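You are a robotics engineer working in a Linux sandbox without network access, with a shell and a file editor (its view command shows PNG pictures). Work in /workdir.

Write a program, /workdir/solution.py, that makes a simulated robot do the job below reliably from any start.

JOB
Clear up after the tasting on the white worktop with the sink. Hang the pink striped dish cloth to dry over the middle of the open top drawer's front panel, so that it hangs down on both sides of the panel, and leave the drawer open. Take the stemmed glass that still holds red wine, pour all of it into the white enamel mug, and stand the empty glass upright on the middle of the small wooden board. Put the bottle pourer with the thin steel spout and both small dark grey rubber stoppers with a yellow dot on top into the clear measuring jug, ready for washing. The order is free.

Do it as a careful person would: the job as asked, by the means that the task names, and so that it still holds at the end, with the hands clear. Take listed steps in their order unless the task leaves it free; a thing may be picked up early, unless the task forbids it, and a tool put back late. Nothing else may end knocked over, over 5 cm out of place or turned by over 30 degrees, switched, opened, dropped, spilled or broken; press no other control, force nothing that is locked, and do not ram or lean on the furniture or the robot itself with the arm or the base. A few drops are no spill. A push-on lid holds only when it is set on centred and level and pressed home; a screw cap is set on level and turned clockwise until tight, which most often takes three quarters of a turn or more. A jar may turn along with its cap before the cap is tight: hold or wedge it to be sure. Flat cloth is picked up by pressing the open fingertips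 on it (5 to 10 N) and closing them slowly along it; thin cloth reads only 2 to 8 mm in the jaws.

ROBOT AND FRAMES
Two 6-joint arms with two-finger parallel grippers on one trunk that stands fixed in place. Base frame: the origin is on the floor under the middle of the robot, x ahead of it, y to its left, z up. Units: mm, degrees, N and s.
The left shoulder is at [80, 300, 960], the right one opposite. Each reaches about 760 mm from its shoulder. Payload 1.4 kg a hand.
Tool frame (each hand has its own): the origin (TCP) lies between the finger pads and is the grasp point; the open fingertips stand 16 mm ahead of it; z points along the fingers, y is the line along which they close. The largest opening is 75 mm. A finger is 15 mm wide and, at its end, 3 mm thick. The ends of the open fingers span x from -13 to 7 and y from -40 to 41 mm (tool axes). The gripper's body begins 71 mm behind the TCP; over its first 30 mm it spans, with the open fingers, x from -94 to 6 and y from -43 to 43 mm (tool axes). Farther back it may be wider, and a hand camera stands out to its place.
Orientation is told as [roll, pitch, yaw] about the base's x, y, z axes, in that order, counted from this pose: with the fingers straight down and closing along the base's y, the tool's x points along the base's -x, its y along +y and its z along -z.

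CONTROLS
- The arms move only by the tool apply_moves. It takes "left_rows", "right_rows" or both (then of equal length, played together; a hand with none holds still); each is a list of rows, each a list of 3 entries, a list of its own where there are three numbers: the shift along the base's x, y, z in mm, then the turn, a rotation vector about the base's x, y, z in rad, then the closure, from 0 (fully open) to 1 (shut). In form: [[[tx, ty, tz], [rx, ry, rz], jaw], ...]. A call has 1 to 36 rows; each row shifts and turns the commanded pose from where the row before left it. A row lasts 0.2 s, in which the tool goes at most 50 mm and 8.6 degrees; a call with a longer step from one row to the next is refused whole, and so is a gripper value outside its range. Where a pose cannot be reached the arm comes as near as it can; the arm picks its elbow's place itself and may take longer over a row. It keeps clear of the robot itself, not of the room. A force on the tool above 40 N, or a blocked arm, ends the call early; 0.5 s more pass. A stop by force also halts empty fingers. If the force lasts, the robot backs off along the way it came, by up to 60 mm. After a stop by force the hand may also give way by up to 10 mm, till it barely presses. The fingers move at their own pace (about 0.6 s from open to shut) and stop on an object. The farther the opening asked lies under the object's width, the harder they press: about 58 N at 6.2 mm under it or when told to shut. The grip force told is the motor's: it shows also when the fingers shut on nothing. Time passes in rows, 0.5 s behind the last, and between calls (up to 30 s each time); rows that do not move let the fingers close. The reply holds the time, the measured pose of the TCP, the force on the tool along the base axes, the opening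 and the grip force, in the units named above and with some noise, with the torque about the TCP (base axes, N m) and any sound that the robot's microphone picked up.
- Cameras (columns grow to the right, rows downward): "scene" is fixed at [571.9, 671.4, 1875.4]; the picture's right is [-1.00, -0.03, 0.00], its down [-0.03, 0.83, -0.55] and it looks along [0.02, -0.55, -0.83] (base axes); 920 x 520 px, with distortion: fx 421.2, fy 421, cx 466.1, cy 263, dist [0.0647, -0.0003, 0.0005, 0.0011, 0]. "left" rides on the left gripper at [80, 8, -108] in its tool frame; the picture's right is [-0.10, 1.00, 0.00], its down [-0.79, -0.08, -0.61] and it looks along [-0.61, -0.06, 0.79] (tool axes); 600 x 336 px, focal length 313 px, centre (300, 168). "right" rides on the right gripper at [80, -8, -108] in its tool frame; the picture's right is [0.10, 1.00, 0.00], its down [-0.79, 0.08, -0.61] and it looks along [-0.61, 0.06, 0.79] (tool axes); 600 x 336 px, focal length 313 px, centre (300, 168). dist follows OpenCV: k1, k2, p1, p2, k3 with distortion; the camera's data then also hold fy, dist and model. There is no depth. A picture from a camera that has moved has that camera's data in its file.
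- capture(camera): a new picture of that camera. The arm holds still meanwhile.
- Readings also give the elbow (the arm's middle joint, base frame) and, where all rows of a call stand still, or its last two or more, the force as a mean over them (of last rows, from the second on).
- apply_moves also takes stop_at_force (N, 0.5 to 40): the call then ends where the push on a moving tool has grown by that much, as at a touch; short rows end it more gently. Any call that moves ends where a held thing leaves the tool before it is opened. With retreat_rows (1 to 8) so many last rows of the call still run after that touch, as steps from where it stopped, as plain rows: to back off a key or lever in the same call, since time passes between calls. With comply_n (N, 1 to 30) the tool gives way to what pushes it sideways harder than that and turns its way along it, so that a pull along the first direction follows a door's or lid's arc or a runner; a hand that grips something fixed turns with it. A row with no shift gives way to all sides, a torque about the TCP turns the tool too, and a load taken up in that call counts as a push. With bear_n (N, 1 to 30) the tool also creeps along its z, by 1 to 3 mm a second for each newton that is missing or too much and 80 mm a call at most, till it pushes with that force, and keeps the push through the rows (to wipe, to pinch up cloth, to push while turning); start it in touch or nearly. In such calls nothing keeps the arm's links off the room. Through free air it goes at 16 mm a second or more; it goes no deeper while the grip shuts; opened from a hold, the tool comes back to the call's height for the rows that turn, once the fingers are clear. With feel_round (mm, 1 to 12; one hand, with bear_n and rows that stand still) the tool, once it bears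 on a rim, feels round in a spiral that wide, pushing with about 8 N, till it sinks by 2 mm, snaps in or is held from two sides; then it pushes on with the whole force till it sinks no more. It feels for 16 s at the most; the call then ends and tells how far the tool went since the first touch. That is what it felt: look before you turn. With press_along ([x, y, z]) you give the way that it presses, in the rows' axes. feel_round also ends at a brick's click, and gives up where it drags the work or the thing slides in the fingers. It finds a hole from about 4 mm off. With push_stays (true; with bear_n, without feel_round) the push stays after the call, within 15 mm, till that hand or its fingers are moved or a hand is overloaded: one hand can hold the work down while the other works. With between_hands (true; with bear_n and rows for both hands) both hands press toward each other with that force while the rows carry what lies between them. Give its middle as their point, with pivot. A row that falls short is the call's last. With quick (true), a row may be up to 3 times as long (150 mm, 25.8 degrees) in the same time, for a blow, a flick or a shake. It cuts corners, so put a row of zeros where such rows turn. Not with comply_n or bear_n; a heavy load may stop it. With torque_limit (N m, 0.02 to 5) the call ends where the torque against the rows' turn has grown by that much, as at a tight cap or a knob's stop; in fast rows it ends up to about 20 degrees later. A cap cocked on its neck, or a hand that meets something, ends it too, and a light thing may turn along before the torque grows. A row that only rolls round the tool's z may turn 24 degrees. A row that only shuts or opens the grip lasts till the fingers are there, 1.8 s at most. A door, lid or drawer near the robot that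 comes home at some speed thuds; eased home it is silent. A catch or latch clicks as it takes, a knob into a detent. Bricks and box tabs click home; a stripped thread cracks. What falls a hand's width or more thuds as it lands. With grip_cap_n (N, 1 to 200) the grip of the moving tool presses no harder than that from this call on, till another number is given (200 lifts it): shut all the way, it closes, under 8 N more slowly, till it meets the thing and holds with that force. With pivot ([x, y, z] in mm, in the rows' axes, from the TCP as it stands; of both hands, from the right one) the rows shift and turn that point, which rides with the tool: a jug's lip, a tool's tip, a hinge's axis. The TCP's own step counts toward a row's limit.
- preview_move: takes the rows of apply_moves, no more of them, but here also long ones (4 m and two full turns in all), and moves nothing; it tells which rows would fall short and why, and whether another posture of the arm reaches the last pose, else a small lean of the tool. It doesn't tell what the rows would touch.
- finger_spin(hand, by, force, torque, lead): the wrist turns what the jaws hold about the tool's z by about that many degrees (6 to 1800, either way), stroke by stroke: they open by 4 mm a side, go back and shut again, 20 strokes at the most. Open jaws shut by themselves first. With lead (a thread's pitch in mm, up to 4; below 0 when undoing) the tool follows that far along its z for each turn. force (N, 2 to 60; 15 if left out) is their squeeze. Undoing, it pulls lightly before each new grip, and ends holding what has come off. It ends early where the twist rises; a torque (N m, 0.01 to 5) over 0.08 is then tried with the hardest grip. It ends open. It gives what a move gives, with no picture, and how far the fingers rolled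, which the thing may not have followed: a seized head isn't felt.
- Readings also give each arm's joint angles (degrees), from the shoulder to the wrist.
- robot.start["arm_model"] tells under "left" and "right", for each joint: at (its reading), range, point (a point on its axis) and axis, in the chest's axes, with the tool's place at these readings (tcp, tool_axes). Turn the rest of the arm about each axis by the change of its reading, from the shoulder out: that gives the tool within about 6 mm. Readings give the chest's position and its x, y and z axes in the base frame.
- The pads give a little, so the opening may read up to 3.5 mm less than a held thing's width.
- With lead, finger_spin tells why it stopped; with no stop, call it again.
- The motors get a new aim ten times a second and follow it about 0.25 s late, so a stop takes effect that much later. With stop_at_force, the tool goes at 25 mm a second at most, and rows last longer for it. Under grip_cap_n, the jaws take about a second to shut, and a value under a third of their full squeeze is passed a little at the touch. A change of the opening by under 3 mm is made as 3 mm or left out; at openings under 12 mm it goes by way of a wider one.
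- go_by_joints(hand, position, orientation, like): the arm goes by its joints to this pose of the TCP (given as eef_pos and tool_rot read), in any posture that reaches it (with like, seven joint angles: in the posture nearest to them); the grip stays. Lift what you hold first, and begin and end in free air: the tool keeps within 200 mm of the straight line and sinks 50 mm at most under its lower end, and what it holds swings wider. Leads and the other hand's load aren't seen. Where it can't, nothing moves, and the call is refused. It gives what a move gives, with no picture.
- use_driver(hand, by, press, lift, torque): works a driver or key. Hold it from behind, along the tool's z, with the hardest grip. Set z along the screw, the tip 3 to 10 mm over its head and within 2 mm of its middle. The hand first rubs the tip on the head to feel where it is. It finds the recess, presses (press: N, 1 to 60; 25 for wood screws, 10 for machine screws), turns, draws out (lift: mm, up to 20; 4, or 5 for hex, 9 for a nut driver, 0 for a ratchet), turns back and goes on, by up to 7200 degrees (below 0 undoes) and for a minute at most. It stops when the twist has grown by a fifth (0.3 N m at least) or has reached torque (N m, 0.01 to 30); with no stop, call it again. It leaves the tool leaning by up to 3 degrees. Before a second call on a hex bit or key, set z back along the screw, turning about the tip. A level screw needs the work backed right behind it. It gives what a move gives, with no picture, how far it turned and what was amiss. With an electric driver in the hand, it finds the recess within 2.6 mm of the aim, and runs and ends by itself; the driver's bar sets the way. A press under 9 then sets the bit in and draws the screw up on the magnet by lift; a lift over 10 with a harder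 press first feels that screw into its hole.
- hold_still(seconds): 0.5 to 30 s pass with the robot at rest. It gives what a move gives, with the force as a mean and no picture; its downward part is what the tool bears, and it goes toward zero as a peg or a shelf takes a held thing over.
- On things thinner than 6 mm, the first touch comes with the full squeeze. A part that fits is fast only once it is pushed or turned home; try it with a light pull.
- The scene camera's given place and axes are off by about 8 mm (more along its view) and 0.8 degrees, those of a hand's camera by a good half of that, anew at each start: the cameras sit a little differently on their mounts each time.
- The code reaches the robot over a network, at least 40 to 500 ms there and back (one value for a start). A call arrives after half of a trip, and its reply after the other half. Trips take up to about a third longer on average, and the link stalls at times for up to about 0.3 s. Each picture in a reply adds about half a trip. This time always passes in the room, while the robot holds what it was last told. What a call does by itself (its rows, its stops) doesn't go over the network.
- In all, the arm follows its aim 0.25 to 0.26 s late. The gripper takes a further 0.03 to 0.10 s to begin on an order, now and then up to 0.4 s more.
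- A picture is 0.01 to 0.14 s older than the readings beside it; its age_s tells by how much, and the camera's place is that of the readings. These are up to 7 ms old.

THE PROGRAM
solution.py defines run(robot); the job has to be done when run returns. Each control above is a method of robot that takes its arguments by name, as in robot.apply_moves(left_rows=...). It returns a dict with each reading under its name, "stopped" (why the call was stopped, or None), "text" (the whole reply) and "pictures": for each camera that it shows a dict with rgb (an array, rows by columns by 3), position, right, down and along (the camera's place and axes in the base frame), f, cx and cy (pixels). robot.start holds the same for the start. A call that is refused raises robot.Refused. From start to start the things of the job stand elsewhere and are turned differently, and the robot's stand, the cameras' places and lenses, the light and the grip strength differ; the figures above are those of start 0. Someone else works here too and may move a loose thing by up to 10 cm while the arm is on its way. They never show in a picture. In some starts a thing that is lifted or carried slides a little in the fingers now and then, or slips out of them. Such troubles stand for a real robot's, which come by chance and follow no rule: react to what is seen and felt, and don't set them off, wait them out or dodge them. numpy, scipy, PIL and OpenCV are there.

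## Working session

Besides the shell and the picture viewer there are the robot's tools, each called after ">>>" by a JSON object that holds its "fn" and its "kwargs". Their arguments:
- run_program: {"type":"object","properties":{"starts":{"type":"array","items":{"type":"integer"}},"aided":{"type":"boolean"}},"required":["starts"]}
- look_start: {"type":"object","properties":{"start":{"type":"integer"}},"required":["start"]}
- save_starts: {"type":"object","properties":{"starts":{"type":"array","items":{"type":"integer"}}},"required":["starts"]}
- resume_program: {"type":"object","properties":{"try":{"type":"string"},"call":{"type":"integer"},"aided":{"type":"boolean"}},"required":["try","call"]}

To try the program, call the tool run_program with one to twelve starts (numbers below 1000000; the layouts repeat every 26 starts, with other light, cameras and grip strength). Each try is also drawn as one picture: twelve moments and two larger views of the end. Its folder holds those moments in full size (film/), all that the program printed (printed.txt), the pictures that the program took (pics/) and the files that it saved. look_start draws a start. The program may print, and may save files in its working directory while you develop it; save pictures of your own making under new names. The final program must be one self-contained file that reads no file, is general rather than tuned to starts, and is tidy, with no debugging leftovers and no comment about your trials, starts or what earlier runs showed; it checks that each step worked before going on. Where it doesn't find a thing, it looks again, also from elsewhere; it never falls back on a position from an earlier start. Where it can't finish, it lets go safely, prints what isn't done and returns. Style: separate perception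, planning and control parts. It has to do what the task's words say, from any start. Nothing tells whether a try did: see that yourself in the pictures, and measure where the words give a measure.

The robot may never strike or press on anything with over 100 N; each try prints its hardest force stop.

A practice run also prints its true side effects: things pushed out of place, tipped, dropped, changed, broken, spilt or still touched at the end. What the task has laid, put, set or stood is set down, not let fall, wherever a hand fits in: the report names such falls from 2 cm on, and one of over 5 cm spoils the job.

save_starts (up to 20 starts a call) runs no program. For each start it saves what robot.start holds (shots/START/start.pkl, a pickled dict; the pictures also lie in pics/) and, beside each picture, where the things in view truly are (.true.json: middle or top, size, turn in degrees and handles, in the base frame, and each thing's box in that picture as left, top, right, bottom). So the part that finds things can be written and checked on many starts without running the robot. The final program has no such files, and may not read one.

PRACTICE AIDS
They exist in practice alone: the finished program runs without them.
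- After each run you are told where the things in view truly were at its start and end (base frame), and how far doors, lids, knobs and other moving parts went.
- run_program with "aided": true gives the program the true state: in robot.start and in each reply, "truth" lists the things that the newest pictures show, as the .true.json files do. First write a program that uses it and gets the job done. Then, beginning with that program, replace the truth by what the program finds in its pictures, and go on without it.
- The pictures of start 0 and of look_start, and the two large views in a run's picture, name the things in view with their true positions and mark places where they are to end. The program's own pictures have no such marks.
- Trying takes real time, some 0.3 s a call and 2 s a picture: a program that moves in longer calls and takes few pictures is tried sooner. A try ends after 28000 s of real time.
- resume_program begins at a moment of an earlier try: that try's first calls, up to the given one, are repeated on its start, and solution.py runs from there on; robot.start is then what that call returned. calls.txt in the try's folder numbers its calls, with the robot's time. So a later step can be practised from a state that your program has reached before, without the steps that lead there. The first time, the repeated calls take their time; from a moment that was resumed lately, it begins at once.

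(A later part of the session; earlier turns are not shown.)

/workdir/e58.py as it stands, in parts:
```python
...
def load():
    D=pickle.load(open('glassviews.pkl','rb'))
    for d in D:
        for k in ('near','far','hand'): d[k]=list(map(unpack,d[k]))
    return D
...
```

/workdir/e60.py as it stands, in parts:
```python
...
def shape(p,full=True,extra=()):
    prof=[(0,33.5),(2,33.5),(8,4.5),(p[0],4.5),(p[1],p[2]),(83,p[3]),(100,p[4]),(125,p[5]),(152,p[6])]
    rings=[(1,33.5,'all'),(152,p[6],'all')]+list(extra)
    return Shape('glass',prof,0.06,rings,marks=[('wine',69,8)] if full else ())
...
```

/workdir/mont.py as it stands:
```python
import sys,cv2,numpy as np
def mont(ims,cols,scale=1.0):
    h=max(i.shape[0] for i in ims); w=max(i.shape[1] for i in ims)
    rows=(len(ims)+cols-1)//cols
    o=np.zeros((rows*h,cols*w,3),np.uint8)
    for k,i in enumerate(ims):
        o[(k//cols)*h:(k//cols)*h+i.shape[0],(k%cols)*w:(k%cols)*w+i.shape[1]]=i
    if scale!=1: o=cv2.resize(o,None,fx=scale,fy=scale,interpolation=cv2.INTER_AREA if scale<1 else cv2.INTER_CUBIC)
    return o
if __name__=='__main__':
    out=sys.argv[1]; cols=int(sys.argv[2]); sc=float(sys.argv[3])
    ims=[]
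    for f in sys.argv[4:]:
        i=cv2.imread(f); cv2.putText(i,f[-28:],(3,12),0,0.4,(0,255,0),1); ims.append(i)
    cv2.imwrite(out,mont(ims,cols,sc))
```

```bash
cd /workdir && cmp solution.py runs/037_start439/solution.py && echo same && python3 - <<'E'
import cv2,glob,numpy as np
from mont import mont
ims=[]
for run in sorted(glob.glob('runs/03[67]_*')):
    im=cv2.imread(sorted(glob.glob(run+'/film/*.png'))[-1]); h,w=im.shape[:2]
    c=im[int(.33*h):int(.93*h),int(.36*w):int(.66*w)]
    c=cv2.resize(c,(320,int(320*c.shape[0]/c.shape[1])),interpolation=cv2.INTER_CUBIC)
    cv2.putText(c,run[-3:],(5,22),0,.8,(0,160,0),2); ims.append(c)
print(h,w); cv2.imwrite('v/a.png',mont(ims,6))
E
for r in runs/036_start418 runs/037_start425; do ls $r/pics | grep png | tr '\n' ' '; echo; done
```

```text
same
400 640
000_left.png 000_right.png 000_scene.png 007_left.png 009_left.png 012_left.png 015_left.png 017_left.png 020_left.png 022_left.png 026_right.png 028_right.png 031_right.png 033_right.png 036_right.png 039_right.png 041_right.png 044_right.png 046_right.png 064_right.png 068_left.png 071_left.png 076_left.png 079_left.png 080_right.png 109_left.png 110_right.png 113_left.png 114_right.png 120_left.png 121_right.png 124_left.png 126_left.png 128_left.png 130_left.png 133_left.png 139_left.png 149_left.png 151_left.png 153_left.png 156_left.png 161_left.png 167_left.png 179_left.png 181_left.png 183_left.png 185_left.png 187_left.png 190_left.png 192_left.png 194_left.png 196_left.png 198_left.png 200_left.png 203_left.png 205_left.png 207_left.png 209_left.png 211_left.png 217_left.png 227_left.png 229_left.png 231_left.png 233_left.png 
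000_left.png 000_right.png 000_scene.png 007_left.png 009_left.png 012_left.png 014_left.png 016_left.png 019_left.png 021_left.png 025_right.png 027_right.png 029_right.png 032_right.png 034_right.png 037_right.png 039_right.png 041_right.png 044_right.png 060_right.png 064_left.png 067_left.png 072_left.png 075_left.png 076_right.png 103_left.png 104_right.png 110_left.png 111_right.png 113_left.png 116_left.png 118_left.png 120_left.png 123_left.png 129_left.png 141_left.png 143_left.png 145_left.png 147_left.png 150_left.png 156_left.png 166_left.png 168_left.png 170_left.png 172_left.png 175_left.png 180_left.png 182_left.png 185_left.png 187_left.png 189_left.png 191_left.png 193_left.png 196_left.png 208_left.png 210_left.png 212_left.png 214_left.png 
```

View /workdir/v/a.png

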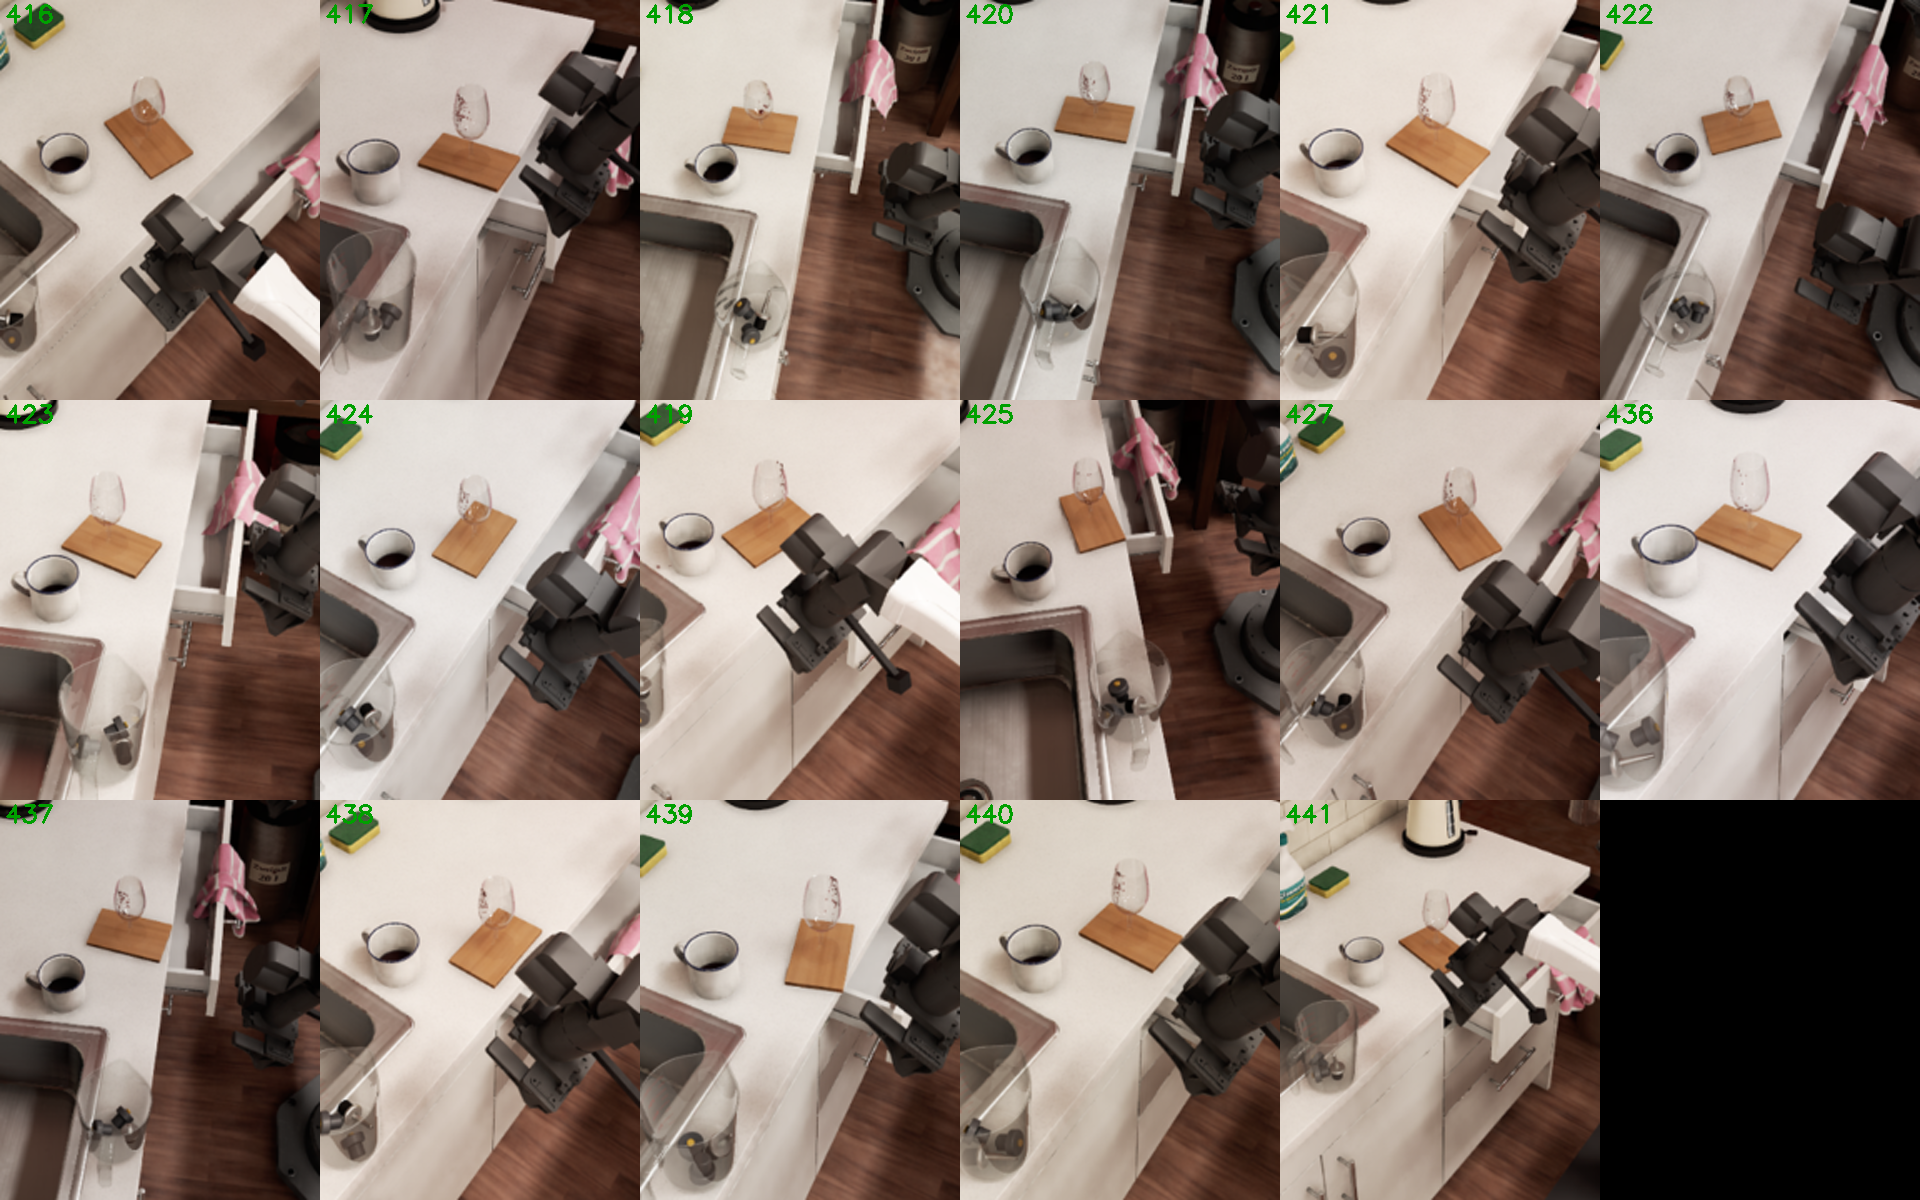

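```bash
cd /workdir && python3 - <<'E'
import cv2,glob,json,numpy as np
from mont import mont
def proj(f,p):
    c=json.load(open(f[:-4]+'.json')); d=np.array(p)-c['position']
    z=d@c['along']; return np.array([c['cx']+c['f']*(d@c['right'])/z, c['cy']+c['f']*(d@c['down'])/z]),z,np.array(c['position'])
ims=[]
for run in ('runs/036_start417','runs/037_start436','runs/037_start441','runs/037_start419'):
    fs=sorted(glob.glob(run+'/pics/*left.png'))[-12:]
    best=None
    for f in fs:
        u,z,pos=proj(f,[769,190,960])
        if z>0 and 60<u[0]<540 and 60<u[1]<250:
            s=(pos[2]-990)/np.hypot(769-pos[0],190-pos[1])
            if best is None or s>best[0]: best=(s,f,u)
    print(run,best)
    b=cv2.getRectSubPix(cv2.imread(best[1]),(150,150),tuple(map(float,best[2])))[::-1,::-1]
    b=cv2.resize(b,(400,400),interpolation=cv2.INTER_CUBIC); cv2.putText(b,run[-3:],(5,22),0,.8,(0,160,0),2); ims.append(b)
im=cv2.imread(sorted(glob.glob('runs/037_start419/film/*.png'))[-1])
ims.append(cv2.resize(im[180:260,225:305],(400,400),interpolation=cv2.INTER_CUBIC))
top=np.hstack(ims)
cv2.imwrite('v/a.png',top)
rows=[]
for f in ('156','161','179','185'): rows.append(cv2.imread(f'runs/036_start418/pics/{f}_left.png')[::-1,::-1])
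for f in ('172','175','180','196'): rows.append(cv2.imread(f'runs/037_start425/pics/{f}_left.png')[::-1,::-1])
cv2.imwrite('v/b.png',mont([cv2.resize(np.ascontiguousarray(r),(480,269)) for r in rows],4))
E
for r in runs/036_start418 runs/036_start420 runs/036_start423 runs/037_start437; do ls $r/pics | grep left.png | sed 's/_left.png//' | tail -34 | tr '\n' ' '; echo; done
```

```text
runs/036_start417 (np.float64(0.2378993678281525), 'runs/036_start417/pics/203_left.png', array([333.56686135, 147.47966178]))
runs/037_start436 (np.float64(0.32473539230173454), 'runs/037_start436/pics/194_left.png', array([ 79.60886499, 168.35836822]))
runs/037_start441 (np.float64(0.24072469330493174), 'runs/037_start441/pics/204_left.png', array([332.89881931, 125.04065006]))
runs/037_start419 (np.float64(0.24729881429844014), 'runs/037_start419/pics/211_left.png', array([336.47331273, 106.93918711]))
120 124 126 128 130 133 139 149 151 153 156 161 167 179 181 183 185 187 190 192 194 196 198 200 203 205 207 209 211 217 227 229 231 233 
115 119 121 123 125 128 130 132 134 137 139 141 144 146 148 150 153 159 169 171 173 175 179 185 194 196 198 200 204 209 218 220 222 225 
114 117 120 122 124 127 133 148 150 152 154 157 162 172 175 177 179 181 184 186 188 190 192 194 197 199 201 203 205 211 224 226 228 230 
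112 115 118 120 122 125 131 141 143 145 148 150 157 169 171 173 175 178 180 182 184 186 188 190 193 195 197 199 201 207 217 219 221 223 
```

View /workdir/v/a.png

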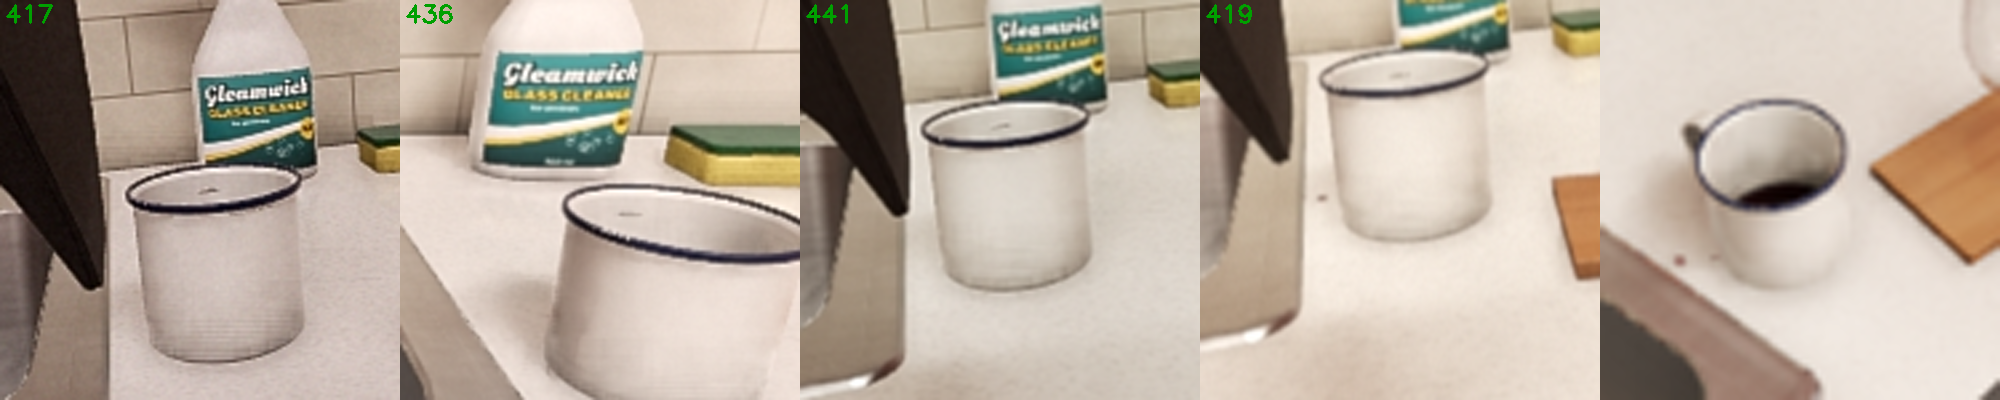

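View /workdir/v/b.png

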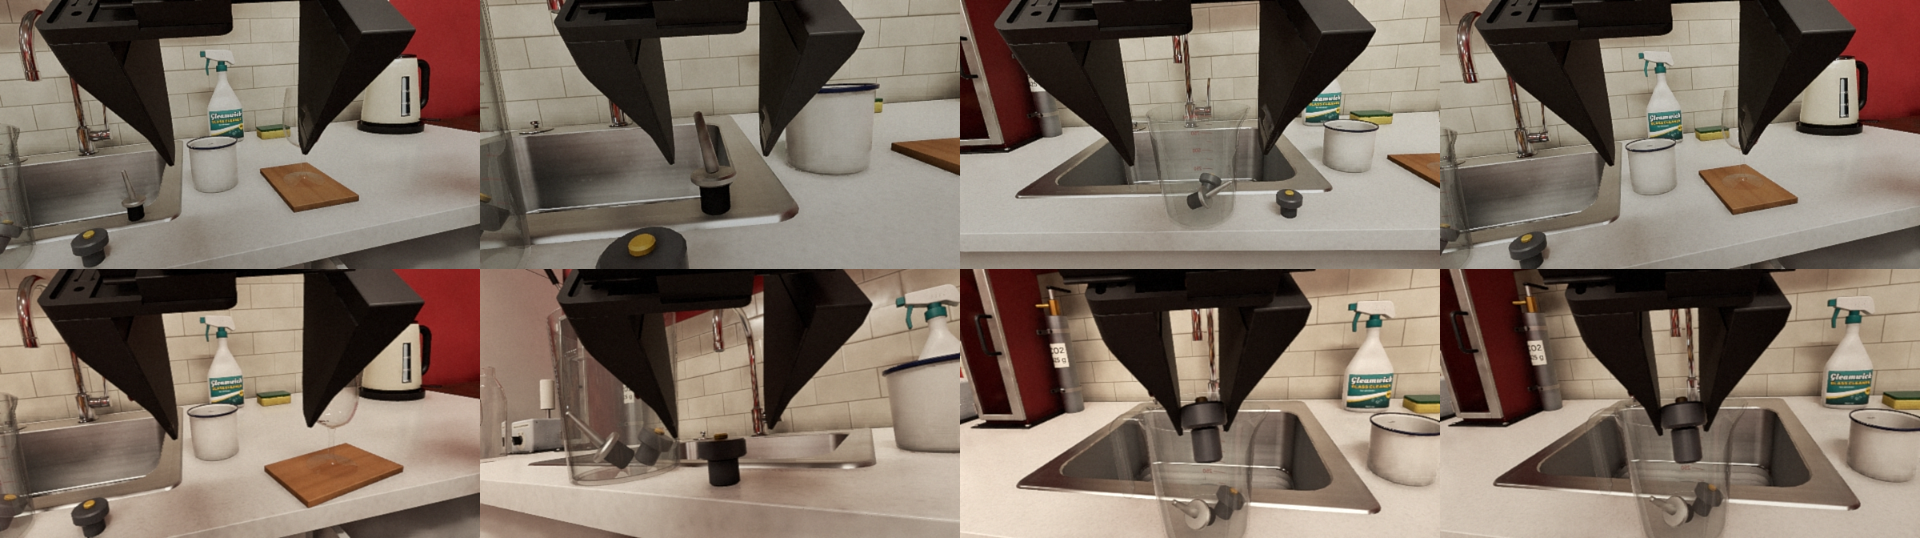

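```bash
cd /workdir && python3 - <<'E'
import cv2,glob,json,numpy as np
from mont import mont
ims=[]
for run,(a,b,c) in {'036_start418':(183,187,196),'036_start420':(123,128,137),'036_start423':(179,184,192),'037_start437':(173,178,186)}.items():
    for k in (a,b,c):
        f=f'runs/{run}/pics/{k}_left.png'; im=np.ascontiguousarray(cv2.imread(f)[::-1,::-1])
        cv2.putText(im,f"{run[-3:]} #{k} {np.round(json.load(open(f[:-4]+'.json'))['position']).astype(int).tolist()}",(5,22),0,.7,(0,255,0),2); ims.append(cv2.resize(im,(480,269)))
cv2.imwrite('v/b.png',mont(ims,3))
E
python3 - <<'E'
import ast
src=open('/workdir/solution.py').read(); t=ast.parse(src)
print(sorted({(n.module if isinstance(n,ast.ImportFrom) else n.names[0].name) for n in ast.walk(t) if isinstance(n,(ast.Import,ast.ImportFrom))}))
E
```

```text
['collections', 'contextlib', 'cv2', 'functools', 'itertools', 'numpy', 'scipy.optimize', 'scipy.spatial', 'scipy.spatial.transform']
```

View /workdir/v/b.png

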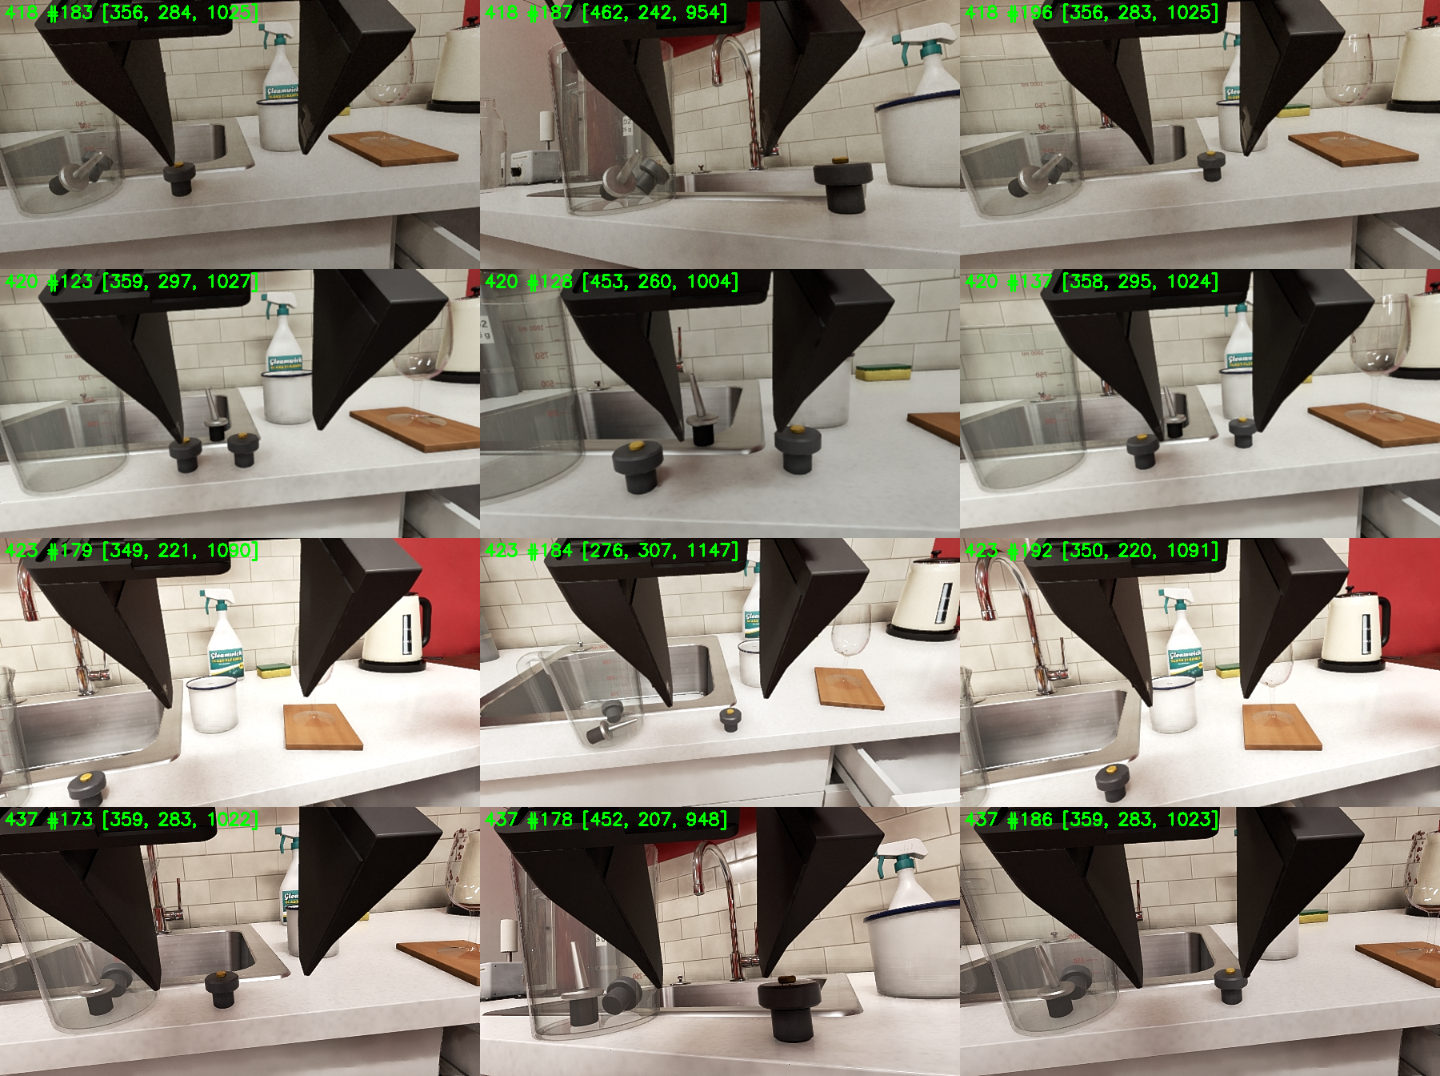

